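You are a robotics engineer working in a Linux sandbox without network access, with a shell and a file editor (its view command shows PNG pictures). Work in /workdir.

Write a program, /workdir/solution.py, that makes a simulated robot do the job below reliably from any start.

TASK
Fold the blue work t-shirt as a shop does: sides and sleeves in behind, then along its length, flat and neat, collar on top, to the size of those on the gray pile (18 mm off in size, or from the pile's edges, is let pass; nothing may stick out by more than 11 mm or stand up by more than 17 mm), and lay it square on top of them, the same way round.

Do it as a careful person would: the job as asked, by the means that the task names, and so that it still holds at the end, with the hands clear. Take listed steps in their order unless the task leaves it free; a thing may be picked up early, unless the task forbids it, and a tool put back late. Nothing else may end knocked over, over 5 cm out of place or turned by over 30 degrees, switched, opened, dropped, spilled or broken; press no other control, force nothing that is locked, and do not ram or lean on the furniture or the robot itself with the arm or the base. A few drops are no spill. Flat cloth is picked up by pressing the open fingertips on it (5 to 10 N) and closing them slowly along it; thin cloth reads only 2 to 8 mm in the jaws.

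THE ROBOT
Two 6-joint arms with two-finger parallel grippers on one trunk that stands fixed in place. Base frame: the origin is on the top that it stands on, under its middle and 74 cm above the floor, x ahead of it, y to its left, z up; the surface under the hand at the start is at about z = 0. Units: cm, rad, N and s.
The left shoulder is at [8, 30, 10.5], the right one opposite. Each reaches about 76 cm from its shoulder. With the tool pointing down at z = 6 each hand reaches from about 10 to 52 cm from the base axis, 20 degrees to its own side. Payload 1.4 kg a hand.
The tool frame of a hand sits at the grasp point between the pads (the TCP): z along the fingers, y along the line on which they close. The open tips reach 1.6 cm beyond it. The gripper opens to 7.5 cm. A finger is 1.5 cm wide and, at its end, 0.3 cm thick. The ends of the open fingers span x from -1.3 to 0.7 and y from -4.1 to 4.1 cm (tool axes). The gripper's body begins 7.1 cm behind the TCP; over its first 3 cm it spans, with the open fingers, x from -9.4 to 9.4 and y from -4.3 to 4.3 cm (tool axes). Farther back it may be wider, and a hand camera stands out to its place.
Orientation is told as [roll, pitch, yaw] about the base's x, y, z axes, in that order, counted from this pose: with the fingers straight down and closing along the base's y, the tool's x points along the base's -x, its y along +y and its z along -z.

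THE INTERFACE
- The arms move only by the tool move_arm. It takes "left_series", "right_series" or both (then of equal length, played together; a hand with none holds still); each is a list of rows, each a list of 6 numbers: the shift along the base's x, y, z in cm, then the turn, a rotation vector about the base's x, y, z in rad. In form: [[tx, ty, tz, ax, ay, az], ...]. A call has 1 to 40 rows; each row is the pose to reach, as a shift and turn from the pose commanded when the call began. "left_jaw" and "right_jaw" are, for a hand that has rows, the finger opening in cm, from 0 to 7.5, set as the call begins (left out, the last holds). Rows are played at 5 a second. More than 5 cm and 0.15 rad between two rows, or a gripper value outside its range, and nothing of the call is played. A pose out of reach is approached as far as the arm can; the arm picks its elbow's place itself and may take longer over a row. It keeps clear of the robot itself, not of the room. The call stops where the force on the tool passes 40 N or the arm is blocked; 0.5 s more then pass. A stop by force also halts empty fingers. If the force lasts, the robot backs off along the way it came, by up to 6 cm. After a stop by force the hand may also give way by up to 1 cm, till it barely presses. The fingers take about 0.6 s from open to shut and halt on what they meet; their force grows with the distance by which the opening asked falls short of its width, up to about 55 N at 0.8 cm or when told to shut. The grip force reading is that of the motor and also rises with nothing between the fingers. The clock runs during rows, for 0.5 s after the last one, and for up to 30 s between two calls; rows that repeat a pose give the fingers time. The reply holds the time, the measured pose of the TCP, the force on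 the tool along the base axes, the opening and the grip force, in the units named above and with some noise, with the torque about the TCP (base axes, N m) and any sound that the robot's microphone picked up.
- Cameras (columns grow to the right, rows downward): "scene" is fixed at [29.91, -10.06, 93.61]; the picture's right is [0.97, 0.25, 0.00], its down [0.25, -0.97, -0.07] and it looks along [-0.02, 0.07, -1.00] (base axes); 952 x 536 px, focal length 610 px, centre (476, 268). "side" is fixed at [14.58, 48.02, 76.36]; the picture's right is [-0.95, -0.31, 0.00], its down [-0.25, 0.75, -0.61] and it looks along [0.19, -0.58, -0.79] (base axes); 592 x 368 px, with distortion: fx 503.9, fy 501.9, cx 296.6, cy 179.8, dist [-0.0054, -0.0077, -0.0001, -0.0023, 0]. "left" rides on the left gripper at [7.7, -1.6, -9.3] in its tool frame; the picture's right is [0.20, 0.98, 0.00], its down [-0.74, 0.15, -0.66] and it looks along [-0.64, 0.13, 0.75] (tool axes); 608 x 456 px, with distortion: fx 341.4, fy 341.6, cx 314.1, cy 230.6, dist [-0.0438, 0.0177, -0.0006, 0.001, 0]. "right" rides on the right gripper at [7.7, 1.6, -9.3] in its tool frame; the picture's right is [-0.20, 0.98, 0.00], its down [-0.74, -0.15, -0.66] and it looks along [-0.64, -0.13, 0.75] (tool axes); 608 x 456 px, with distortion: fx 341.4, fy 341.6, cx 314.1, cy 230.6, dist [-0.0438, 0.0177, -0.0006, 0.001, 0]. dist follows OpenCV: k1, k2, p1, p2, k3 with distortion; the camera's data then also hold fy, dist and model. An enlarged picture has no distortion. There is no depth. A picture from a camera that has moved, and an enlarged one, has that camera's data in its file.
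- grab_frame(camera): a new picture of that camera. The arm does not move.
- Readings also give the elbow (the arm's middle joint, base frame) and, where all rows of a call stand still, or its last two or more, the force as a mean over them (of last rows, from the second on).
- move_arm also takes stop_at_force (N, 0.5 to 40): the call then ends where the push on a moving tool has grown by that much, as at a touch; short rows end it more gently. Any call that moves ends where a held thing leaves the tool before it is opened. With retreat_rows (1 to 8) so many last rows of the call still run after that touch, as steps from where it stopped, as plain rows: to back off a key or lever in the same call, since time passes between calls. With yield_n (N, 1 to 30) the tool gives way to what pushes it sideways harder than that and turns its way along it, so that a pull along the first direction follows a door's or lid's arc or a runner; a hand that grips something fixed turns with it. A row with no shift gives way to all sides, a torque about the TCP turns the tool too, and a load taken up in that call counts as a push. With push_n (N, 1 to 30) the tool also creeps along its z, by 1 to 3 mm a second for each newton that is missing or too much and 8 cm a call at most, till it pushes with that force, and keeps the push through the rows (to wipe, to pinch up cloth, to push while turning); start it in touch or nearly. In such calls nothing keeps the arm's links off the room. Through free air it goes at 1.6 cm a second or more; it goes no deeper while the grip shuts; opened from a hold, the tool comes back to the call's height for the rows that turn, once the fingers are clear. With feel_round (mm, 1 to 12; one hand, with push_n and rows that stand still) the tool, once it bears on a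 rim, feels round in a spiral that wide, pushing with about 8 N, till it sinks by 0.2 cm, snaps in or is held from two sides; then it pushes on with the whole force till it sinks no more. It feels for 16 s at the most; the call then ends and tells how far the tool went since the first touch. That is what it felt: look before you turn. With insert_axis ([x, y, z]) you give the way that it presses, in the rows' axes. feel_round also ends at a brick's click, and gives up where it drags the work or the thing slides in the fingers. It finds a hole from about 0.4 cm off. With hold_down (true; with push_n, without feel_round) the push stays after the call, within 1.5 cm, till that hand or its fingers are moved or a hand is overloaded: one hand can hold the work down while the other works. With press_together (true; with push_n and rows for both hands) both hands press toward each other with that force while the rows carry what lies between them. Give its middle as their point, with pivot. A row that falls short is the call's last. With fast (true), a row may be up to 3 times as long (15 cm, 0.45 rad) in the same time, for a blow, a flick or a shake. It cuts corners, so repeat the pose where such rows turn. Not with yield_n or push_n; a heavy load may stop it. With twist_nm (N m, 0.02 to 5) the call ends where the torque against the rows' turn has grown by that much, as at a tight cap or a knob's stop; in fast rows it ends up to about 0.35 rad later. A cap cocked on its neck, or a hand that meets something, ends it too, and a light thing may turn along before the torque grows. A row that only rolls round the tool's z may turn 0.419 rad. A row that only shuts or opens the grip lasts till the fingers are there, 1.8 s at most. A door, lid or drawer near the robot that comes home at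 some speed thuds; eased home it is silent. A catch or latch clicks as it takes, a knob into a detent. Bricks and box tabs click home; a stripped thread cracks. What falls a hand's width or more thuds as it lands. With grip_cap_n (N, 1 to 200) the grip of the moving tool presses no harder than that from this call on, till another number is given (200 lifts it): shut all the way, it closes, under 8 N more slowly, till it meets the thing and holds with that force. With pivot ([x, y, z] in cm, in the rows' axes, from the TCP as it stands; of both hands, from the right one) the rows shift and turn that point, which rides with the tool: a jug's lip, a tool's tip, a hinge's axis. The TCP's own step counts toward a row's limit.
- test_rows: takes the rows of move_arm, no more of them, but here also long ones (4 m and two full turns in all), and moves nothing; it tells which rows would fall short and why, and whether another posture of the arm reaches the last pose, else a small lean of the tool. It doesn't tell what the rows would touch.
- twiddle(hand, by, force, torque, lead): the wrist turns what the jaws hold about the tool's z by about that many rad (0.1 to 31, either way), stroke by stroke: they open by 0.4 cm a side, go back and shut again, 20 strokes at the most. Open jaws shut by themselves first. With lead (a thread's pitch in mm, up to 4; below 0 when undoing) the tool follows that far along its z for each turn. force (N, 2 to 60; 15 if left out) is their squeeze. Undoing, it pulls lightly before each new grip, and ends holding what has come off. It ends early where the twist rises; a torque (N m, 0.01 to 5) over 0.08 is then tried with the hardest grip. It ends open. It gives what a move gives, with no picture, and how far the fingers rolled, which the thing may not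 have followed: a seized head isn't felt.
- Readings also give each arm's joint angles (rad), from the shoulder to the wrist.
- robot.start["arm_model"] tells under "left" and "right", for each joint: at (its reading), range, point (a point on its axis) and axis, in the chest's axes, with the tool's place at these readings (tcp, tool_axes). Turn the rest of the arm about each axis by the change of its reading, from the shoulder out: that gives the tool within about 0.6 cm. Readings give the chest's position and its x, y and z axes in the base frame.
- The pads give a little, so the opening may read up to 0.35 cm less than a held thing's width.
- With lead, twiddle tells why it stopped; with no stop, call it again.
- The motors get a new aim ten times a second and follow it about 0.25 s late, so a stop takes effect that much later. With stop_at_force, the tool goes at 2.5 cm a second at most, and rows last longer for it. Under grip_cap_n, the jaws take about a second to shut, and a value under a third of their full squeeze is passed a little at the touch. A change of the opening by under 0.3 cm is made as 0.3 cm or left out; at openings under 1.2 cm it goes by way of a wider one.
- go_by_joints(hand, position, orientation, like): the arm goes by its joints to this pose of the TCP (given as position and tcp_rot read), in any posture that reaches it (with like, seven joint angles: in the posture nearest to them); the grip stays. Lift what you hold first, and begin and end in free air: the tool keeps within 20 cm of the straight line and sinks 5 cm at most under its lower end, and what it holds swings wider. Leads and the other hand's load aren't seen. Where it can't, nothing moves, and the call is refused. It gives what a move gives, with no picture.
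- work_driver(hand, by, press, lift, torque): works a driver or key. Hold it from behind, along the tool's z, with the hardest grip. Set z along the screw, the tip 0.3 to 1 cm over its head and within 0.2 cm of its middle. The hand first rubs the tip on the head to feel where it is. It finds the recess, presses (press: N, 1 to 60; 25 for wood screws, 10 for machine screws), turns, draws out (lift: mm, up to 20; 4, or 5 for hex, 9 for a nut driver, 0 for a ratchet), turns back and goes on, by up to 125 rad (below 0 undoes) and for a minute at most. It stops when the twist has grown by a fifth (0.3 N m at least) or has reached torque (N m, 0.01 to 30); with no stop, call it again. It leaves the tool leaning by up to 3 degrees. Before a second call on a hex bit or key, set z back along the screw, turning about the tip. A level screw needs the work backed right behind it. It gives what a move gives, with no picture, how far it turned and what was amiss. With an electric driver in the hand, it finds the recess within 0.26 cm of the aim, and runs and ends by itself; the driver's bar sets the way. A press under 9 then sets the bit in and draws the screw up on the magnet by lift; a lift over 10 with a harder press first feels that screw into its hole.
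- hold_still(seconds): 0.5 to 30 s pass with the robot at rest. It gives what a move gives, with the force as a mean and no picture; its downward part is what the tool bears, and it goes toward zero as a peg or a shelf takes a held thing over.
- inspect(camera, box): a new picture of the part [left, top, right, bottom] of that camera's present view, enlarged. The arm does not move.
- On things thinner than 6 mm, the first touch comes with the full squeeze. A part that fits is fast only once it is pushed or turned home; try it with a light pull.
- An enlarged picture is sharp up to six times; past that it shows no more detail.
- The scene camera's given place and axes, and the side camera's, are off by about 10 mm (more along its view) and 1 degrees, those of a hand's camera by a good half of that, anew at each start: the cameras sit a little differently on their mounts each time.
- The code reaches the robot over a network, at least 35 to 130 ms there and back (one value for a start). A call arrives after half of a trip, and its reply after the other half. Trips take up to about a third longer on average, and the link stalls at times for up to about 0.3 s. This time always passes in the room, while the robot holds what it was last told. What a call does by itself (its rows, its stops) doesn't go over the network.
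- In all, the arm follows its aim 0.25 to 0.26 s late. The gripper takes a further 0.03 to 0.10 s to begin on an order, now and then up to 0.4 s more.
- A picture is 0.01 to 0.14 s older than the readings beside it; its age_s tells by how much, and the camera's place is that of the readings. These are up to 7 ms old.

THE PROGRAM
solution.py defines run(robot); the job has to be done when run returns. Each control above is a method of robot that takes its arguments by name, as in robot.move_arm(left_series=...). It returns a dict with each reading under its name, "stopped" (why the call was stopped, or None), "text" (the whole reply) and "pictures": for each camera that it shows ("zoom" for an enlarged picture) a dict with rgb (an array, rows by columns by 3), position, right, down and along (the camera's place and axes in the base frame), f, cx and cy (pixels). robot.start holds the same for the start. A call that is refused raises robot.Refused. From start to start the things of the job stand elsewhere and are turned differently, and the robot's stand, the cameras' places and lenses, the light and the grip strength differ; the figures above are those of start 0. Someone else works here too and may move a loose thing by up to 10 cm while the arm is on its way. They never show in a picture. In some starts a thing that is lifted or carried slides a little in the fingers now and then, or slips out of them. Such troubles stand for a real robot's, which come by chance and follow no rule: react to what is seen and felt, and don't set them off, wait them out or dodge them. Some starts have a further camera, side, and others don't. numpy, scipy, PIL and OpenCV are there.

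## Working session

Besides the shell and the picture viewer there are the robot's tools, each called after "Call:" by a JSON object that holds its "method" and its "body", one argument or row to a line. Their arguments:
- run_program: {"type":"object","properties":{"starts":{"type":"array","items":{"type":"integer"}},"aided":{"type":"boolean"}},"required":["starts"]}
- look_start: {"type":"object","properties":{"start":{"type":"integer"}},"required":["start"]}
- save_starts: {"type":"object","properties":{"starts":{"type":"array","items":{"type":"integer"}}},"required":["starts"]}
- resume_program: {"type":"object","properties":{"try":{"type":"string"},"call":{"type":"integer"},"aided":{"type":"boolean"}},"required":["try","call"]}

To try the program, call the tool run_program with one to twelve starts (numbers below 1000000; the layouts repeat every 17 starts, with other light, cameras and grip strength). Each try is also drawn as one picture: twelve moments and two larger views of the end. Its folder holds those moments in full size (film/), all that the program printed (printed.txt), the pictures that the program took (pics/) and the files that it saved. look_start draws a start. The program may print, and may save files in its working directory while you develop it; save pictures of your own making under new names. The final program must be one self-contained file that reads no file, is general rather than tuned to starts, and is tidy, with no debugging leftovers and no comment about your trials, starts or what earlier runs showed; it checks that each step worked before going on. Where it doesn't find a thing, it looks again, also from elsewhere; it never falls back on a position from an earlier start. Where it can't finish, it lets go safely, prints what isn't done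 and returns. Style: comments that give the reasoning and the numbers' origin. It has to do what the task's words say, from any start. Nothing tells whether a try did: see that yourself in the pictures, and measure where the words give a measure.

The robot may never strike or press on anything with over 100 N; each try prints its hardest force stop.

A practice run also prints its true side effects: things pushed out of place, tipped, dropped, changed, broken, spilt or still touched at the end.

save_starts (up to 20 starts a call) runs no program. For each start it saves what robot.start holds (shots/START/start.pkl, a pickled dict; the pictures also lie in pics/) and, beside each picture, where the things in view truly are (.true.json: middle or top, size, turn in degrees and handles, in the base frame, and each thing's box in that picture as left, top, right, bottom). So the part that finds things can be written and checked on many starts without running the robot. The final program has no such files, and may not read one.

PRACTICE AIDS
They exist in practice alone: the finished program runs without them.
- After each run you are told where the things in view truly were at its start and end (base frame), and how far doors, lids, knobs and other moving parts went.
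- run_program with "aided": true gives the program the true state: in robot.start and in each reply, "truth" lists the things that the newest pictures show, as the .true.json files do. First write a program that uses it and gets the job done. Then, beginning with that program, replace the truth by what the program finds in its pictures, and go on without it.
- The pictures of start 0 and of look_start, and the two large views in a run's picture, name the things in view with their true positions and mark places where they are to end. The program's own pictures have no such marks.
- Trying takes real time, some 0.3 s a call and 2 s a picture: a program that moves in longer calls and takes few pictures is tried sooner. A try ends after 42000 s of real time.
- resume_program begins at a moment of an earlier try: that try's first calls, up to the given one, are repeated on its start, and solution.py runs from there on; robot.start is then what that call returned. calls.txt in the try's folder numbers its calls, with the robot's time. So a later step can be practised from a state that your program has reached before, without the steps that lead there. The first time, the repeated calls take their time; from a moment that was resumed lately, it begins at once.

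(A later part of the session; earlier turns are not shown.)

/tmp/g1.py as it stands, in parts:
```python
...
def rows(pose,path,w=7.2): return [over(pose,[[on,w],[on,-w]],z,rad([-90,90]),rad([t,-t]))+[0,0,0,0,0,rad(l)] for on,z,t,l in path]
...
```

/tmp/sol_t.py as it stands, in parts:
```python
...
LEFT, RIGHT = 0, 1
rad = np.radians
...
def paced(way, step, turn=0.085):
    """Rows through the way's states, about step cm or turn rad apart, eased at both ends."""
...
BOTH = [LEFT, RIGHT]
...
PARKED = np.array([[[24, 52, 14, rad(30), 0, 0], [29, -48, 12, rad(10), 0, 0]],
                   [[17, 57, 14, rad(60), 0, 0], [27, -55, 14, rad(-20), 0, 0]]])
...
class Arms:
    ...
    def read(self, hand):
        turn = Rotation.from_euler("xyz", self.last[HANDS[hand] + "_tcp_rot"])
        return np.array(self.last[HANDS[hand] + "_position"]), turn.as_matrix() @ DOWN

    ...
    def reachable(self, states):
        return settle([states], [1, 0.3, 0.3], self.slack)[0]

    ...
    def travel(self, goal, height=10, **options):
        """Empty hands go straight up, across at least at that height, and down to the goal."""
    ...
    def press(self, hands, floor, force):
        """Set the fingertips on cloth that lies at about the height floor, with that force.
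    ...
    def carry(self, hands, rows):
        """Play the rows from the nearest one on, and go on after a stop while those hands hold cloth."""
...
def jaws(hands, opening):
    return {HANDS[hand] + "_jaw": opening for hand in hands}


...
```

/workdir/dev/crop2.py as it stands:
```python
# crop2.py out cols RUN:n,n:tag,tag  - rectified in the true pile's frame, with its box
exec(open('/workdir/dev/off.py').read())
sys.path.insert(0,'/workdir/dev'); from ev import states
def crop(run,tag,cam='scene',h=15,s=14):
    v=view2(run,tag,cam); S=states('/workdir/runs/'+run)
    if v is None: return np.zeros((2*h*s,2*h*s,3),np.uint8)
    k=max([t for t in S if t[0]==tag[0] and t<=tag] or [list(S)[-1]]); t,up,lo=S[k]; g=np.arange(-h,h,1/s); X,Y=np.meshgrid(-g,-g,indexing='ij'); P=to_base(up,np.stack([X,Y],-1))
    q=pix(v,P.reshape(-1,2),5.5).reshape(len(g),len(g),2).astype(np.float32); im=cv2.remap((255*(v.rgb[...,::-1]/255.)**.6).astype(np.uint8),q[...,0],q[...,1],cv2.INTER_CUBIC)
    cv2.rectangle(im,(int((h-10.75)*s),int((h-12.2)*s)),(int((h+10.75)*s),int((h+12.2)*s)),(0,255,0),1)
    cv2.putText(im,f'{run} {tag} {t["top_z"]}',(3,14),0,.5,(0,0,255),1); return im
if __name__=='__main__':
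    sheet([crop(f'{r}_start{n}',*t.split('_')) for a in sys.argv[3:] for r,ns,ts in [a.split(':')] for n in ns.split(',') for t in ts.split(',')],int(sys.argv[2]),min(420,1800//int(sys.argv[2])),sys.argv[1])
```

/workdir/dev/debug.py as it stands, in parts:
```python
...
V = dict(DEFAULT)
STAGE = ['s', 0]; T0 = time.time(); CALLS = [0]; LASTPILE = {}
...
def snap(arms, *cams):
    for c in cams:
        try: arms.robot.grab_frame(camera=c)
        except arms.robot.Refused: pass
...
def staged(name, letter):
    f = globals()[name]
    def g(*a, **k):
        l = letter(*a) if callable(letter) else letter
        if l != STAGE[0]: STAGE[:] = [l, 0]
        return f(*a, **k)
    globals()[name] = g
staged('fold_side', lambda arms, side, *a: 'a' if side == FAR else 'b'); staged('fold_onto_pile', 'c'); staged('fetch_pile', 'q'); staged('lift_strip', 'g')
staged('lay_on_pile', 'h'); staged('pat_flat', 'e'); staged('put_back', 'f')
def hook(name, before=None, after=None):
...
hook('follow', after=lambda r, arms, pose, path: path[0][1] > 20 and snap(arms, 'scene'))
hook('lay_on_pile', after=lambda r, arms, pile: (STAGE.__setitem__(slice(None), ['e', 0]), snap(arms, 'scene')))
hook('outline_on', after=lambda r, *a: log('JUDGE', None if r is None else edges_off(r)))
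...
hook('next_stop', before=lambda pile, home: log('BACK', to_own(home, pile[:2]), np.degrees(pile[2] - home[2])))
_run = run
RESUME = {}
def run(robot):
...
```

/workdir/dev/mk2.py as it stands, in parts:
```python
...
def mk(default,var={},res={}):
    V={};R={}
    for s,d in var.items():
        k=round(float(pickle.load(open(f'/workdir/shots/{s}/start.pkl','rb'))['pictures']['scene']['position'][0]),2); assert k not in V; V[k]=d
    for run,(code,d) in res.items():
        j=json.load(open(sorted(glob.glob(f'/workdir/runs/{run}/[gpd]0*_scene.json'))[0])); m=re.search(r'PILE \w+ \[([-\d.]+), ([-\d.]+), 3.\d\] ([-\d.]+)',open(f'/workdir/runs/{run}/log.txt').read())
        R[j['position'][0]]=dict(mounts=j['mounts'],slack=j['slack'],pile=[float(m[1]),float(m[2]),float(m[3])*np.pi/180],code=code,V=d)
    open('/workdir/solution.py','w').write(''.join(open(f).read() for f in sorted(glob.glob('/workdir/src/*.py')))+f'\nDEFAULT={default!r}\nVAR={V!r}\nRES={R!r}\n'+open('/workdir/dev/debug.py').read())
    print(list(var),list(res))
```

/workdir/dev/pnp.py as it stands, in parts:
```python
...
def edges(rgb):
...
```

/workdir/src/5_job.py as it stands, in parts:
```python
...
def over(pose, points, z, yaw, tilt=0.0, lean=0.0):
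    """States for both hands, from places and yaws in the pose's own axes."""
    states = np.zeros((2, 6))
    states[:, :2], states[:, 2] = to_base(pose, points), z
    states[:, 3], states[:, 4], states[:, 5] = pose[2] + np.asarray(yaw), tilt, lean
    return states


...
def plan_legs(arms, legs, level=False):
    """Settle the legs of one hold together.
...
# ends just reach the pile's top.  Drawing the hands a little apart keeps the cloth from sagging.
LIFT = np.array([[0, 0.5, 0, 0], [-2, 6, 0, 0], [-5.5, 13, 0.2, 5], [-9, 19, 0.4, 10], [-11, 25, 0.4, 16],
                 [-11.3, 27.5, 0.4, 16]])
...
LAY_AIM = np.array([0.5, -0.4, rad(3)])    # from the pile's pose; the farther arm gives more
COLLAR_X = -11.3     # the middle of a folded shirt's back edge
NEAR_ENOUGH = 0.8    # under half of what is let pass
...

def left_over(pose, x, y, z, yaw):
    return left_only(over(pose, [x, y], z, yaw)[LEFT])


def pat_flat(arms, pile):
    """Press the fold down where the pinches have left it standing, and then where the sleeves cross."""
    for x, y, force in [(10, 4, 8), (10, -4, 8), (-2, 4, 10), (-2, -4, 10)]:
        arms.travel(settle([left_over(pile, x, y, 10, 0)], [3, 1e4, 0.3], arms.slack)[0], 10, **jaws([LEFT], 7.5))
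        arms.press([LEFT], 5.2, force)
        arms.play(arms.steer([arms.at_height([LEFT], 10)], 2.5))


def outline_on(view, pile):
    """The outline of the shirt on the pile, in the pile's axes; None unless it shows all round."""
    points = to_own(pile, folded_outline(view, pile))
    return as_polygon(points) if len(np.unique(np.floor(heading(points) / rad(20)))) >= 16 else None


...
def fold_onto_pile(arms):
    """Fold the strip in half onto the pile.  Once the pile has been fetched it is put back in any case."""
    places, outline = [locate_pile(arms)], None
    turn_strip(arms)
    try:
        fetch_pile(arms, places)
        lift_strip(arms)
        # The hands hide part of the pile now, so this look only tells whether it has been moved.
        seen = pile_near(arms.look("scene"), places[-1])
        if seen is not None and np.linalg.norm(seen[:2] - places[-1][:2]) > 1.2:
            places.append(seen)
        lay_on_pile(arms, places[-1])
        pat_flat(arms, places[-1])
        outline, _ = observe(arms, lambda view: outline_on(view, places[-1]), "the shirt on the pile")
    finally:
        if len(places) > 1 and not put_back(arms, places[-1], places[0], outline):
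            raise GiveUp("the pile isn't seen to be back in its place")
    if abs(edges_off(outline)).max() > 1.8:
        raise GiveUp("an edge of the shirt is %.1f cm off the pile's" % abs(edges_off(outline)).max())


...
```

Call:
{"method": "run_program", "body": {
  "starts": [0,1,2,3,4,5,6,7,8,10,12,13],
  "aided": true
}}

```text
start 0: the program ran to its end; ended at 247 s after 119 calls; force stops 0; side effects: none; picture: runs/032_start0/film.png
truly, at the start (base frame, cm): blue work t-shirt middle [35.4, -9.2, 0.2], its own corners (two of the hem, then the upper outer ends) [[45.9, 20.8, 0.2], [10.8, 10.8, 0.3], [12.5, -28.9, 0.3], [65.3, -13.8, 0.3]], the middle of its top edge [41.6, -30.7, 0.2], 100% lying open; folded gray t-shirt middle [43.9, 37.5, 3.1], turned 80.0 degrees; folded gray t-shirt middle [43.0, 37.9, 1.0], turned 78.0 degrees; white wash tub middle [7.0, -56.0, 3.5], turned 90.0 degrees
truly, at the end (base frame, cm): blue work t-shirt middle [45.2, 37.2, 5.2], its own corners (two of the hem, then the upper outer ends) [[31.7, 32.7, 5.2], [33.9, 45.4, 5.0], [38.5, 35.3, 5.1], [40.9, 42.4, 4.9]], the middle of its top edge [33.4, 38.4, 4.7], 28% lying open; white wash tub middle [7.0, -56.0, 3.5], turned 90.0 degrees; folded gray t-shirt middle [44.4, 37.4, 3.1], turned 83.0 degrees; folded gray t-shirt middle [43.5, 37.9, 1.0], turned 80.0 degrees
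Done: the folded shirt lies on the pile.

start 1: the program ran to its end; ended at 255 s after 127 calls; force stops 0; side effects: none; picture: runs/032_start1/film.png
truly, at the start (base frame, cm): blue work t-shirt middle [33.9, -8.8, 0.2], its own corners (two of the hem, then the upper outer ends) [[42.9, 21.7, 0.2], [8.3, 10.0, 0.3], [11.9, -29.5, 0.3], [63.9, -12.0, 0.3]], the middle of its top edge [41.0, -30.0, 0.2], 100% lying open; folded gray t-shirt middle [43.7, 41.5, 3.1], turned 109.0 degrees; folded gray t-shirt middle [42.8, 40.2, 1.0], turned 106.0 degrees; white wash tub middle [7.0, -56.0, 3.5], turned 90.0 degrees
truly, at the end (base frame, cm): blue work t-shirt middle [44.6, 42.2, 5.3], its own corners (two of the hem, then the upper outer ends) [[35.4, 34.7, 5.0], [30.8, 41.6, 4.9], [41.9, 36.4, 6.0], [37.7, 40.0, 5.0]], the middle of its top edge [33.4, 38.1, 5.1], 28% lying open; white wash tub middle [7.0, -56.0, 3.5], turned 90.0 degrees; folded gray t-shirt middle [44.2, 42.0, 3.1], turned 112.0 degrees; folded gray t-shirt middle [43.2, 41.1, 1.0], turned 109.0 degrees
Done: the folded shirt lies on the pile.

start 2: the program ran to its end; ended at 245 s after 119 calls; force stops 0; side effects: none; picture: runs/032_start2/film.png
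truly, at the start (base frame, cm): blue work t-shirt middle [38.2, -10.4, 0.2], its own corners (two of the hem, then the upper outer ends) [[52.4, 18.0, 0.2], [16.4, 12.6, 0.3], [13.0, -27.0, 0.3], [67.2, -18.9, 0.3]], the middle of its top edge [41.5, -32.5, 0.2], 100% lying open; folded gray t-shirt middle [48.3, 37.5, 3.1], turned 97.0 degrees; folded gray t-shirt middle [47.1, 36.5, 1.0], turned 94.0 degrees; white wash tub middle [7.0, -56.0, 3.5], turned 90.0 degrees
truly, at the end (base frame, cm): blue work t-shirt middle [49.7, 37.5, 5.3], its own corners (two of the hem, then the upper outer ends) [[37.2, 30.5, 4.9], [39.8, 44.2, 5.7], [41.5, 37.6, 4.8], [45.8, 42.5, 5.5]], the middle of its top edge [38.0, 36.2, 4.6], 28% lying open; white wash tub middle [7.0, -56.0, 3.5], turned 90.0 degrees; folded gray t-shirt middle [48.9, 36.7, 3.1], turned 99.0 degrees; folded gray t-shirt middle [47.7, 35.6, 1.0], turned 97.0 degrees
Done: the folded shirt lies on the pile.

start 3: the program ran to its end; ended at 234 s after 115 calls; force stops 0; side effects: none; picture: runs/032_start3/film.png
truly, at the start (base frame, cm): blue work t-shirt middle [34.2, -31.6, 0.2], its own corners (two of the hem, then the upper outer ends) [[46.8, -2.5, 0.2], [11.1, -9.9, 0.3], [9.9, -49.6, 0.3], [63.6, -38.4, 0.3]], the middle of its top edge [38.7, -53.5, 0.2], 100% lying open; folded gray t-shirt middle [42.9, 24.5, 3.1], turned 76.0 degrees; folded gray t-shirt middle [42.0, 24.6, 1.0], turned 73.0 degrees
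truly, at the end (base frame, cm): blue work t-shirt middle [43.7, 23.5, 5.2], its own corners (two of the hem, then the upper outer ends) [[30.7, 23.9, 4.9], [34.2, 33.4, 4.6], [37.8, 22.2, 5.5], [40.8, 28.5, 4.9]], the middle of its top edge [32.7, 28.5, 4.6], 28% lying open; white wash tub middle [7.0, -76.0, 3.5], turned 90.0 degrees; folded gray t-shirt middle [42.6, 23.9, 3.1], turned 66.0 degrees
Done: the folded shirt lies on the pile.

start 4: the program ran to its end; ended at 242 s after 119 calls; force stops 0; side effects: none; picture: runs/032_start4/film.png
truly, at the start (base frame, cm): blue work t-shirt middle [36.7, -12.1, 0.2], its own corners (two of the hem, then the upper outer ends) [[48.0, 17.6, 0.2], [12.6, 8.6, 0.3], [13.3, -31.1, 0.3], [66.4, -17.6, 0.3]], the middle of its top edge [42.3, -33.8, 0.2], 100% lying open; folded gray t-shirt middle [45.8, 37.7, 3.1], turned 83.0 degrees; folded gray t-shirt middle [44.9, 38.1, 1.0], turned 80.0 degrees; white wash tub middle [7.0, -56.0, 3.5], turned 90.0 degrees
truly, at the end (base frame, cm): blue work t-shirt middle [46.5, 36.7, 5.4], its own corners (two of the hem, then the upper outer ends) [[34.1, 34.7, 4.4], [35.5, 43.9, 4.8], [39.9, 35.0, 5.6], [42.5, 40.6, 4.9]], the middle of its top edge [34.7, 39.2, 4.5], 26% lying open; white wash tub middle [7.0, -56.0, 3.5], turned 90.0 degrees; folded gray t-shirt middle [46.0, 36.7, 3.1], turned 83.0 degrees; folded gray t-shirt middle [45.1, 37.2, 1.0], turned 80.0 degrees
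Done: the folded shirt lies on the pile.

start 5: the program ran to its end; ended at 241 s after 119 calls; force stops 0; side effects: none; picture: runs/032_start5/film.png
truly, at the start (base frame, cm): blue work t-shirt middle [35.9, -9.4, 0.2], its own corners (two of the hem, then the upper outer ends) [[46.1, 20.7, 0.2], [11.1, 10.5, 0.3], [13.0, -29.2, 0.2], [65.7, -13.9, 0.3]], the middle of its top edge [42.1, -30.9, 0.2], 100% lying open; folded gray t-shirt middle [41.1, 38.7, 3.1], turned 102.0 degrees; folded gray t-shirt middle [40.0, 37.4, 1.0], turned 99.0 degrees; white wash tub middle [7.0, -56.0, 3.5], turned 90.0 degrees
truly, at the end (base frame, cm): blue work t-shirt middle [42.5, 38.6, 5.2], its own corners (two of the hem, then the upper outer ends) [[33.0, 31.5, 5.5], [29.3, 41.7, 5.0], [36.0, 34.5, 5.7], [36.1, 41.5, 5.1]], the middle of its top edge [31.1, 35.2, 4.7], 27% lying open; white wash tub middle [7.0, -56.0, 3.5], turned 90.0 degrees; folded gray t-shirt middle [41.8, 38.2, 3.1], turned 106.0 degrees; folded gray t-shirt middle [40.8, 36.9, 1.0], turned 103.0 degrees
Done: the folded shirt lies on the pile.

start 6: the program ran to its end; ended at 220 s after 115 calls; force stops 0; side effects: none; picture: runs/032_start6/film.png
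truly, at the start (base frame, cm): blue work t-shirt middle [36.0, -31.0, 0.2], its own corners (two of the hem, then the upper outer ends) [[50.5, -2.8, 0.2], [14.4, -7.8, 0.3], [10.6, -47.3, 0.3], [64.9, -39.8, 0.3]], the middle of its top edge [39.1, -53.2, 0.2], 100% lying open; folded gray t-shirt middle [37.7, 22.2, 3.1], turned 69.0 degrees; folded gray t-shirt middle [36.7, 21.9, 1.0], turned 66.0 degrees
truly, at the end (base frame, cm): blue work t-shirt middle [39.3, 20.7, 5.3], its own corners (two of the hem, then the upper outer ends) [[28.3, 21.2, 5.8], [31.0, 29.5, 5.5], [30.4, 20.2, 5.8], [35.9, 26.4, 5.6]], the middle of its top edge [27.5, 23.6, 4.7], 27% lying open; white wash tub middle [7.0, -76.0, 3.5], turned 90.0 degrees; folded gray t-shirt middle [38.6, 21.5, 3.1], turned 71.0 degrees; folded gray t-shirt middle [37.6, 21.4, 1.0], turned 68.0 degrees
Done: the folded shirt lies on the pile.

start 7: the program ran to its end; ended at 243 s after 119 calls; force stops 0; side effects: none; picture: runs/032_start7/film.png
truly, at the start (base frame, cm): blue work t-shirt middle [38.9, -11.7, 0.2], its own corners (two of the hem, then the upper outer ends) [[53.2, 16.7, 0.2], [17.1, 11.3, 0.3], [13.6, -28.2, 0.3], [67.9, -20.2, 0.3]], the middle of its top edge [42.2, -33.9, 0.2], 100% lying open; folded gray t-shirt middle [44.1, 41.0, 3.1], turned 109.0 degrees; folded gray t-shirt middle [43.2, 39.7, 1.0], turned 106.0 degrees; white wash tub middle [7.0, -56.0, 3.5], turned 90.0 degrees
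truly, at the end (base frame, cm): blue work t-shirt middle [44.5, 40.3, 5.1], its own corners (two of the hem, then the upper outer ends) [[35.0, 28.9, 4.8], [30.8, 47.8, 4.3], [38.0, 35.7, 4.9], [38.2, 42.6, 4.7]], the middle of its top edge [33.4, 36.8, 4.6], 29% lying open; white wash tub middle [7.0, -56.0, 3.5], turned 90.0 degrees; folded gray t-shirt middle [44.0, 40.2, 3.1], turned 108.0 degrees; folded gray t-shirt middle [43.0, 38.9, 1.0], turned 105.0 degrees
Done: the folded shirt lies on the pile.

start 8: the program ran to its end; ended at 246 s after 119 calls; force stops 0; side effects: none; picture: runs/032_start8/film.png
truly, at the start (base frame, cm): blue work t-shirt middle [36.9, -7.3, 0.2], its own corners (two of the hem, then the upper outer ends) [[50.5, 21.4, 0.2], [14.5, 15.2, 0.3], [11.9, -24.4, 0.3], [66.0, -15.2, 0.3]], the middle of its top edge [40.6, -29.4, 0.2], 100% lying open; folded gray t-shirt middle [44.6, 41.4, 3.1], turned 118.0 degrees; folded gray t-shirt middle [44.0, 40.6, 1.0], turned 116.0 degrees; white wash tub middle [7.0, -56.0, 3.5], turned 90.0 degrees
truly, at the end (base frame, cm): blue work t-shirt middle [45.8, 41.0, 5.2], its own corners (two of the hem, then the upper outer ends) [[39.6, 28.4, 4.7], [33.9, 40.8, 4.7], [39.8, 36.0, 5.1], [39.3, 42.5, 5.2]], the middle of its top edge [34.5, 36.5, 4.3], 30% lying open; white wash tub middle [7.0, -56.0, 3.5], turned 90.0 degrees; folded gray t-shirt middle [44.9, 40.3, 3.1], turned 119.0 degrees; folded gray t-shirt middle [44.3, 39.6, 1.0], turned 117.0 degrees
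Done: the folded shirt lies on the pile.

start 10: the program ran to its end; ended at 243 s after 119 calls; force stops 0; side effects: none; picture: runs/032_start10/film.png
truly, at the start (base frame, cm): blue work t-shirt middle [37.6, -11.6, 0.2], its own corners (two of the hem, then the upper outer ends) [[50.2, 17.5, 0.2], [14.5, 10.2, 0.3], [13.3, -29.5, 0.3], [67.0, -18.5, 0.3]], the middle of its top edge [42.1, -33.5, 0.2], 100% lying open; folded gray t-shirt middle [36.2, 38.5, 3.1], turned 68.0 degrees; folded gray t-shirt middle [35.1, 38.1, 1.0], turned 65.0 degrees
truly, at the end (base frame, cm): blue work t-shirt middle [36.9, 38.2, 5.2], its own corners (two of the hem, then the upper outer ends) [[21.2, 34.3, 4.8], [28.2, 47.3, 4.7], [29.6, 40.1, 4.9], [33.7, 45.4, 5.1]], the middle of its top edge [25.9, 42.0, 4.5], 28% lying open; white wash tub middle [7.0, -61.0, 3.5], turned 90.0 degrees; folded gray t-shirt middle [36.9, 38.6, 3.1], turned 67.0 degrees; folded gray t-shirt middle [35.9, 38.3, 1.0], turned 64.0 degrees
Done: the folded shirt lies on the pile.

start 12: the program ran to its end; ended at 251 s after 123 calls; force stops 0; side effects: none; picture: runs/032_start12/film.png
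truly, at the start (base frame, cm): blue work t-shirt middle [39.0, -6.6, 0.2], its own corners (two of the hem, then the upper outer ends) [[53.0, 21.9, 0.2], [17.0, 16.2, 0.3], [13.9, -23.4, 0.3], [68.1, -14.9, 0.3]], the middle of its top edge [42.5, -28.7, 0.2], 100% lying open; folded gray t-shirt middle [41.9, 39.7, 3.1], turned 105.0 degrees; folded gray t-shirt middle [40.8, 38.4, 1.0], turned 102.0 degrees; white wash tub middle [7.0, -56.0, 3.5], turned 90.0 degrees
truly, at the end (base frame, cm): blue work t-shirt middle [43.7, 39.5, 5.3], its own corners (two of the hem, then the upper outer ends) [[34.1, 30.6, 4.6], [31.3, 42.1, 4.7], [37.1, 35.5, 4.8], [38.7, 41.7, 4.9]], the middle of its top edge [32.0, 36.2, 4.3], 28% lying open; white wash tub middle [7.0, -56.0, 3.5], turned 90.0 degrees; folded gray t-shirt middle [42.6, 38.9, 3.1], turned 106.0 degrees; folded gray t-shirt middle [41.7, 37.3, 1.0], turned 101.0 degrees
Done: the folded shirt lies on the pile.

start 13: the program ran to its end; ended at 247 s after 119 calls; force stops 0; side effects: none; picture: runs/032_start13/film.png
truly, at the start (base frame, cm): blue work t-shirt middle [38.6, -6.2, 0.2], its own corners (two of the hem, then the upper outer ends) [[53.8, 21.6, 0.2], [17.6, 17.6, 0.3], [12.7, -21.9, 0.3], [67.3, -15.7, 0.3]], the middle of its top edge [41.1, -28.5, 0.2], 100% lying open; folded gray t-shirt middle [45.8, 36.9, 3.1], turned 83.0 degrees; folded gray t-shirt middle [44.9, 37.2, 1.0], turned 80.0 degrees; white wash tub middle [7.0, -56.0, 3.5], turned 90.0 degrees
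truly, at the end (base frame, cm): blue work t-shirt middle [47.3, 36.7, 5.2], its own corners (two of the hem, then the upper outer ends) [[35.0, 32.9, 5.3], [34.8, 45.1, 4.7], [41.6, 33.4, 5.3], [42.4, 40.9, 4.8]], the middle of its top edge [35.6, 38.9, 4.9], 28% lying open; white wash tub middle [7.0, -56.0, 3.5], turned 90.0 degrees; folded gray t-shirt middle [46.9, 36.7, 3.1], turned 85.0 degrees; folded gray t-shirt middle [46.0, 37.0, 1.0], turned 82.0 degrees
Done: the folded shirt lies on the pile.
```

```bash
cd /workdir; for t in h01 h03 h05; do echo == $t; T=$t timeout 200 python3 dev/fx.py 032 | cut -c1-100 | grep -v "^ *[0-9]" ; done;  timeout 200 python3 dev/fx.py 032; for n in 0 1 2 3 4 5 6 7 8 10 12 13; do echo $n $(grep -h "^OFF" runs/032_start$n/log.txt); done; ls runs/032_start0/h*jpg; timeout 200 python3 dev/crop2.py /tmp/m.png 6 032:0,1,2,3,4,5,6,7,8,10,12,13:h01,h03,e02
```

```text
== h01
          wsh wfold   ysh yfold necky neckx foldx  hemx hemdx  hemw  hemy   slw   slx  top0   top  b
mean     22.1  17.2  -0.6  -0.1  -0.3 -10.9   9.8 -10.3  -0.5  12.1  -0.6   7.1  -4.7   8.2   9.5   
sd        0.9   0.5   0.6   0.5   0.9   0.5   0.6   1.1   1.8   2.8   1.9   1.0   0.7   0.2   0.4   
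f0        0.0   0.6   0.0   0.4   0.6   0.6   0.2   0.0   0.1   0.2   0.6   0.3   0.6  -0.0  -0.1  -
f1       -0.1   0.1   0.3   0.1   0.0  -0.1  -0.2  -0.1   0.7   0.1   1.3  -0.6   0.1  -0.0   0.0  -
== h03
          wsh wfold   ysh yfold necky neckx foldx  hemx hemdx  hemw  hemy   slw   slx  top0   top  b
mean     22.5  17.3   0.2  -0.2   0.3 -11.2   9.5 -10.9   0.6  11.9   0.5   6.2  -5.1   8.2   9.6   
sd        1.1   0.6   0.5   0.5   0.9   0.2   0.3   0.8   1.8   2.9   1.3   1.0   0.7   0.2   0.4   
f0       -0.2   0.5  -0.3   0.5  -0.2  -0.4  -0.4  -1.0  -1.3   1.0  -0.2   0.6  -0.4  -0.0  -0.2  -
f1        0.3  -0.1   0.3  -0.1  -0.0   0.1   0.1   0.5   0.8   0.8   1.1   0.2   0.5  -0.0   0.1  -
== h05
          wsh wfold   ysh yfold necky neckx foldx  hemx hemdx  hemw  hemy   slw   slx  top0   top  b
          wsh wfold   ysh yfold necky neckx foldx  hemx hemdx  hemw  hemy   slw   slx  top0   top  btop  bslw  judge
  0      23.3  17.6   0.3  -0.1  -0.3 -11.0  11.9 -11.7   0.7  12.8   0.3   7.3  -4.8   8.2   7.5   2.5   7.3 [-0.1  1.0  0.4  0.8] 00 
  1      20.7  18.4  -0.4   1.1   0.4 -11.4  11.1 -11.6  -1.6   8.1   0.5   5.0  -5.4   8.4   7.9   2.6  10.8 [-0.1  0.7  0.5 -0.2] 10 
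  2      22.1  17.2   1.5  -0.6   1.3 -10.8  11.9 -10.0   4.9  13.1   2.4   4.1  -4.5   8.3   7.1   2.8   7.2 [-0.3 -0.3  1.2  1.8] 01 
  3      21.5  19.0  -0.1   0.8   0.2 -10.8  12.0 -11.1  -0.7  10.2   0.2   6.9  -3.6   8.2   7.6   2.5   8.2 [-0.3  0.6  0.8  0.1] 11 
  4      21.5  17.5  -0.2  -0.2   1.1 -11.4  11.2 -11.4   0.2   9.2   1.2   5.7  -4.9   8.3   7.5   2.8   9.0 [ 0.2  0.3  0.1 -0.2] 00 
  5      22.4  17.5  -0.1  -0.4   0.1 -11.2  12.0 -10.6  -0.7  10.9   1.5   6.6  -5.6   8.1   7.1   2.7   7.2 [-0.3  0.6  0.7  0.7] 10 
  6      21.5  16.6   0.0  -0.5  -1.6 -11.2  12.3  -9.6  -0.1   8.7   0.7   7.6  -5.7   7.9   7.2   2.5   8.9 [-0.3  0.6  1.0 -0.2] 01 
  7      24.1  17.4   0.4  -0.4   0.2 -11.2  11.8 -11.1   1.9  19.0   1.9   6.5  -5.9   7.8   7.3   2.5   9.5 [-0.1  1.4  0.5  1.6] 11 
  8      23.7  17.1   0.2  -1.0   1.6 -11.0  12.5  -9.9   1.0  13.6  -1.0   6.0  -5.3   7.9   7.0   2.5   8.7 [-0.2  1.1  1.2  0.5] 00 
 10      22.9  16.3   0.5  -0.6  -1.0 -11.4  11.2 -12.1   1.4  14.6  -2.7   6.5  -6.4   8.3   7.5   2.8  10.1 [-0.3  1.5  0.5  0.6] 10 
 12      24.1  17.7   0.4  -0.3   0.3 -10.9  12.2 -10.3   0.7  11.9   0.3   5.5  -4.6   8.6   7.7   2.6   7.4 [-0.4  1.0  1.1  1.6] 01 
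 13      22.3  17.8  -0.0  -0.2   1.3 -11.4  11.4 -12.2  -1.3  12.0   1.3   7.5  -5.0   8.3   8.1   2.5   8.3 [-0.1  0.9  0.4  0.8] 11 
mean     22.5  17.5   0.2  -0.2   0.3 -11.1  11.8 -11.0   0.5  12.0   0.5   6.3  -5.1   8.2   7.5   2.6   8.6
sd        1.1   0.7   0.5   0.6   0.9   0.2   0.4   0.8   1.7   2.9   1.3   1.0   0.7   0.2   0.3   0.1   1.1
f0       -0.4   0.4  -0.3   0.5  -0.2  -0.2  -0.4  -1.0  -1.4   0.9  -0.2   0.5  -0.4  -0.0   0.2  -0.0   0.9
f1        0.2   0.2   0.3  -0.0  -0.0   0.2   0.3   0.5   0.7   0.9   1.2   0.2   0.5  -0.0   0.1  -0.1  -0.6
0 OFF h01 [ 0.12 -0.12] OFF h02 [-0.04 -0.12]
1 OFF h01 [0.46 0.1 ] OFF h02 [-0.01 0.01]
2 OFF h01 [-0.1 -1.7] OFF h02 [-0. -0.82]
3 OFF h01 [ 0.62 -0.11] OFF h02 [ 0.16 -0.16]
4 OFF h01 [-0.99 -0.61] OFF h02 [ 0.19 -0.13]
5 OFF h01 [ 0.88 -0.07] OFF h02 [-0.07 -0.25]
6 OFF h01 [ 0.26 -1.3 ] OFF h02 [ 0.01 -0.11]
7 OFF h01 [ 0.37 -0.29] OFF h02 [-0.07 0.01]
8 OFF h01 [ 0.03 -1.16] OFF h02 [ 0.27 -0.16]
10 OFF h01 [ 1. -1.54] OFF h02 [ 0.45 -0.65]
12 OFF h01 [-0.24 -0.22] OFF h02 [-0.07 -0.72]
13 OFF h01 [-0.14 -0.35] OFF h02 [-0.11 -0.25]
runs/032_start0/h01_scene.jpg
runs/032_start0/h02_scene.jpg
runs/032_start0/h03_scene.jpgTraceback (most recent call last):
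  File "/workdir/dev/fx.py", line 8, in <module>
    tag=os.environ.get('T') or max(t for t in S if t[0]=='e'); t,up,lo=S[tag]; F=frame(up[2]); f=lambda p:(np.array(p)[...,:2]-up[:2])@F.T
                                                                       ~^^^^^
KeyError: 'h05'
```

View /tmp/m.png

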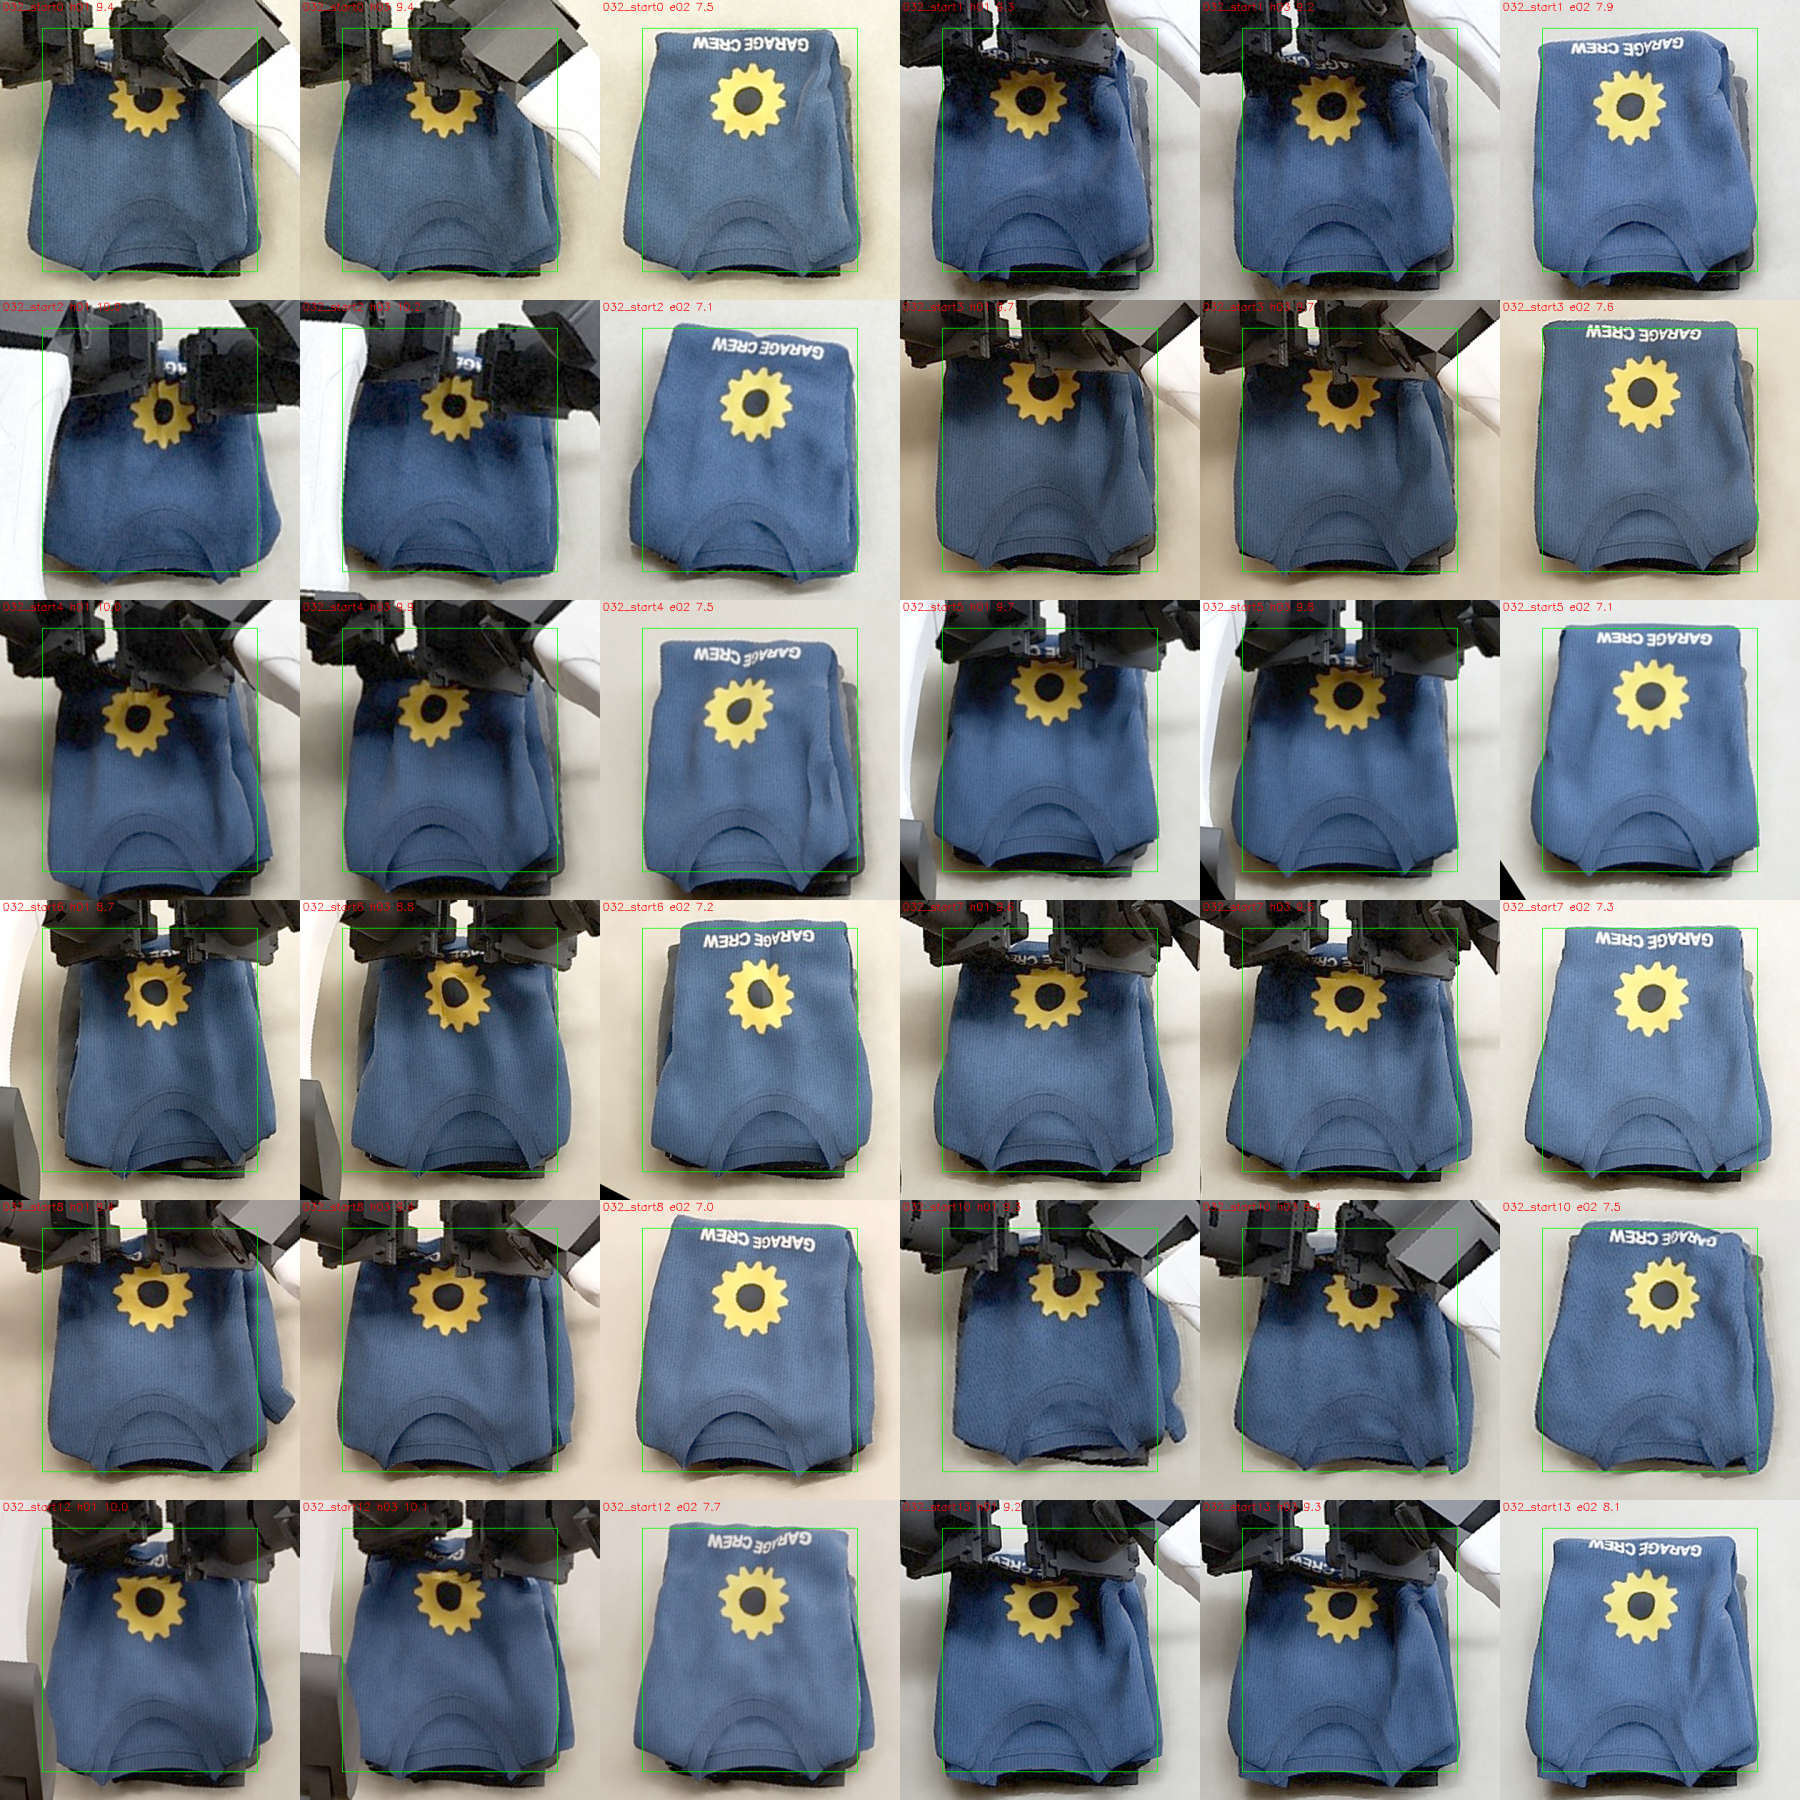

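```bash
cd /workdir; python3 - <<'EOF'
s=open('/workdir/src/5_job.py').read()
def rep(a,b):
    global s
    assert s.count(a)==1,a
    s=s.replace(a,b)
a=s.index("LIFT = np.array("); b=s.index("COLLAR_X =")
s=s[:a]+'''LIFT = np.array([[0, 0.5, 0, 0], [-2, 6, 0, 0], [-5.5, 13, 0.1, 5], [-9, 19, 0.2, 10], [-11, 25, 0.2, 16],
                 [-11.3, 27.5, 0.2, 16]])
LAY = np.array([[-16.9, 27.3, 0.2, 20], [-15, 26.2, 0.2, 18], [-9.8, 23.7, 0.2, 12], [-1.8, 15.6, 0.2, 5],
                [5, 9.1, 0.2, 0], [7.7, 7.1, 0.3, 0], [9.7, 6.3, 0.4, 0]])
LAY_AIM = np.array([0.3, -0.1, rad(1.5)])    # from the pile's pose; the farther arm gives more
'''+s[b:]
rep('''def left_over(pose''','''NUDGE = [(14.5, 3), (11.2, 3), (9.6, 4.6), (9.6, 4.6), (13, 4.6)]    # from the pile's middle line, and up
NUDGE_TILT = 12
NUDGE_X = (-2.5, -6, -9.5)


def square_sides(arms, pile):
    """Nudge the sides in between the shut hands, as one squares a stack; they spread while they hang.

    The fingertips come in under what droops over the pile's edges, and rise over those edges.
    """
    way = [(NUDGE_X[0], 15, 9), *((x, *step) for x in NUDGE_X for step in NUDGE), (NUDGE_X[-1], 14, 9)]
    way = [over(pile, [[x, half], [x, -half]], z, 0, rad([-NUDGE_TILT, NUDGE_TILT])) for x, half, z in way]
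    (rows,) = plan_legs(arms, [paced(way, 1.0)])
    arms.travel(rows[0], 11, **jaws(BOTH, 0))
    arms.carry([], rows)
    arms.travel(arms.reachable(PARKED[0]), 11)


def left_over(pose''')
rep('''def pat_flat(arms, pile):''','''def pat_flat(arms, pile, lines):''')
rep('''    for x, y, force in [(10, 4, 8), (10, -4, 8), (-2, 4, 10), (-2, -4, 10)]:
''','''    for x, y in [(x, y) for x in lines for y in (4, -4)]:
''')
rep("arms.press([LEFT], 5.2, force)","arms.press([LEFT], 5.2, 8)")
rep("        pat_flat(arms, places[-1])\n","        finish(arms, places[-1])\n")
rep("def outline_on(",'''def finish(arms, pile):
    square_sides(arms, pile)
    pat_flat(arms, pile, (10, 5, -2))


def outline_on(''')
open('/workdir/src/5_job.py','w').write(s)
d=open('/workdir/dev/debug.py').read()
d=d.replace("staged('pat_flat', 'e'); ","")
d=d.replace("_run = run\n",'''def finish(arms, pile):
    for step in V['finish']:
        if step == 'S': square_sides(arms, pile)
        else: pat_flat(arms, pile, step); arms.travel(arms.reachable(PARKED[0]), 11)
        snap(arms, 'scene', 'side')
_run = run
''')
d=d.replace("(STAGE.__setitem__(slice(None), ['e', 0]), snap(arms, 'scene'))","(STAGE.__setitem__(slice(None), ['e', 0]), arms.travel(arms.reachable(PARKED[0]), 11), snap(arms, 'scene', 'side'))")
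open('/workdir/dev/debug.py','w').write(d)
EOF
cat > /tmp/mk.py <<'EOF'
import sys; sys.path.insert(0,'/workdir/dev'); from mk2 import mk
import numpy as np
D=dict(all='put_back=lambda *a: True',finish=['S',(10,),(5,),(-2,),'S'])
VAR={}
g=[1,1,0,1,1,1,0,0,0,1,0]; PB=[np.roll(g,i) for i in range(11)]+[np.zeros(11,int)]
for n,r in zip([0,1,2,3,4,5,7,8,10,12,13,14],PB):
    reach=8.8 if r[1] else 9.6
    nudge=[(14.5,3),(11.2,3),(reach,4.6),(reach,4.6),(13,4.6)] if r[2] else [(14.5,4.5),(11.2,4.5),(reach,4.5),(reach,4.5),(13,4.5)]
    VAR[n]=dict(do=('SIDE_GRIPS[:,1]=[9.7,9.4];' if r[0] else '')+f'NUDGE={nudge};NUDGE_TILT={22 if r[3] else 4}',code=''.join(map(str,r[:4])))
if __name__=='__main__':
    mk(D,VAR,{}); print({n:v['code'] for n,v in VAR.items()})
EOF
python3 /tmp/mk.py; cp /tmp/mk.py dev/mk033.py; timeout 500 python3 dev/fake2.py 0 2 3; grep -A2 "square_sides" /tmp/f0/log.txt | head -12
```

```text
[0, 1, 2, 3, 4, 5, 7, 8, 10, 12, 13, 14] []
{0: '1101', 1: '0110', 2: '1011', 3: '0101', 4: '0010', 5: '0001', 7: '1000', 8: '1100', 10: '1110', 12: '0111', 13: '1011', 14: '0000'}
Done: the folded shirt lies on the pile.
0 t 221 cpu 8.0 BESIDE [39.5 13.5 -3. ] strip [ 38.96 -17.5    4.03] BESIDE [39.5 13.5 -3. ] strip [ 38.96 -17.5    4.03] JUDGE [ 0.2  -1.38 -0.76 -1.17]
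Done: the folded shirt lies on the pile.
2 t 222 cpu 8.1 BESIDE [39.5  13.48 -3.  ] strip [ 39.08 -17.52   4.04] BESIDE [39.5  13.48 -3.  ] strip [ 39.08 -17.52   4.04] JUDGE [ 0.22 -1.55 -0.74 -0.9 ]
Done: the folded shirt lies on the pile.
3 t 224 cpu 8.0 BESIDE [39.5  13.48 -3.  ] strip [ 38.99 -17.52   4.09] BESIDE [39.5  13.48 -3.  ] strip [ 38.99 -17.52   4.09] JUDGE [ 0.21 -1.41 -0.74 -1.03]
[83] e travel<square_sides<finish n=13 t=141.9 real=6 
     left [37.76 27.95 12.  ] [ -3. -22.   0.] err [-0.  0.  0.] F [0.2, 0.2, 0.2] w 0
     right [36.07 -2.   12.  ] [-3. 22.  0.] err [ 0. -0.  0.] F [-0.6, 0.5, 0.4] w 0
[85] e carry<square_sides<finish n=48 t=152.7 real=6 
     left [30.71 27.35  9.  ] [ -3. -22.  -0.] err [-0.  0.  0.] F [0.2, 0.2, 0.2] w 0
     right [29.14 -0.61  9.  ] [-3. 22. -0.] err [-0. -0.  0.] F [-0.6, 0.5, 0.4] w 0
[86] e travel<square_sides<finish n=13 t=155.9 real=6 
     left [24. 52. 14.] [30.  0.  1.] err [-0. -0.  0.] F [0.2, 0.2, 0.2] w 0
     right [ 29. -48.  12.] [10. -0. -0.] err [-0. -0.  0.] F [-0.6, 0.5, 0.4] w 0
--
[118] e travel<square_sides<finish n=13 t=203.0 real=7 
     left [37.76 27.95 12.  ] [ -3. -22.   0.] err [-0.  0.  0.] F [0.2, 0.2, 0.2] w 0
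```

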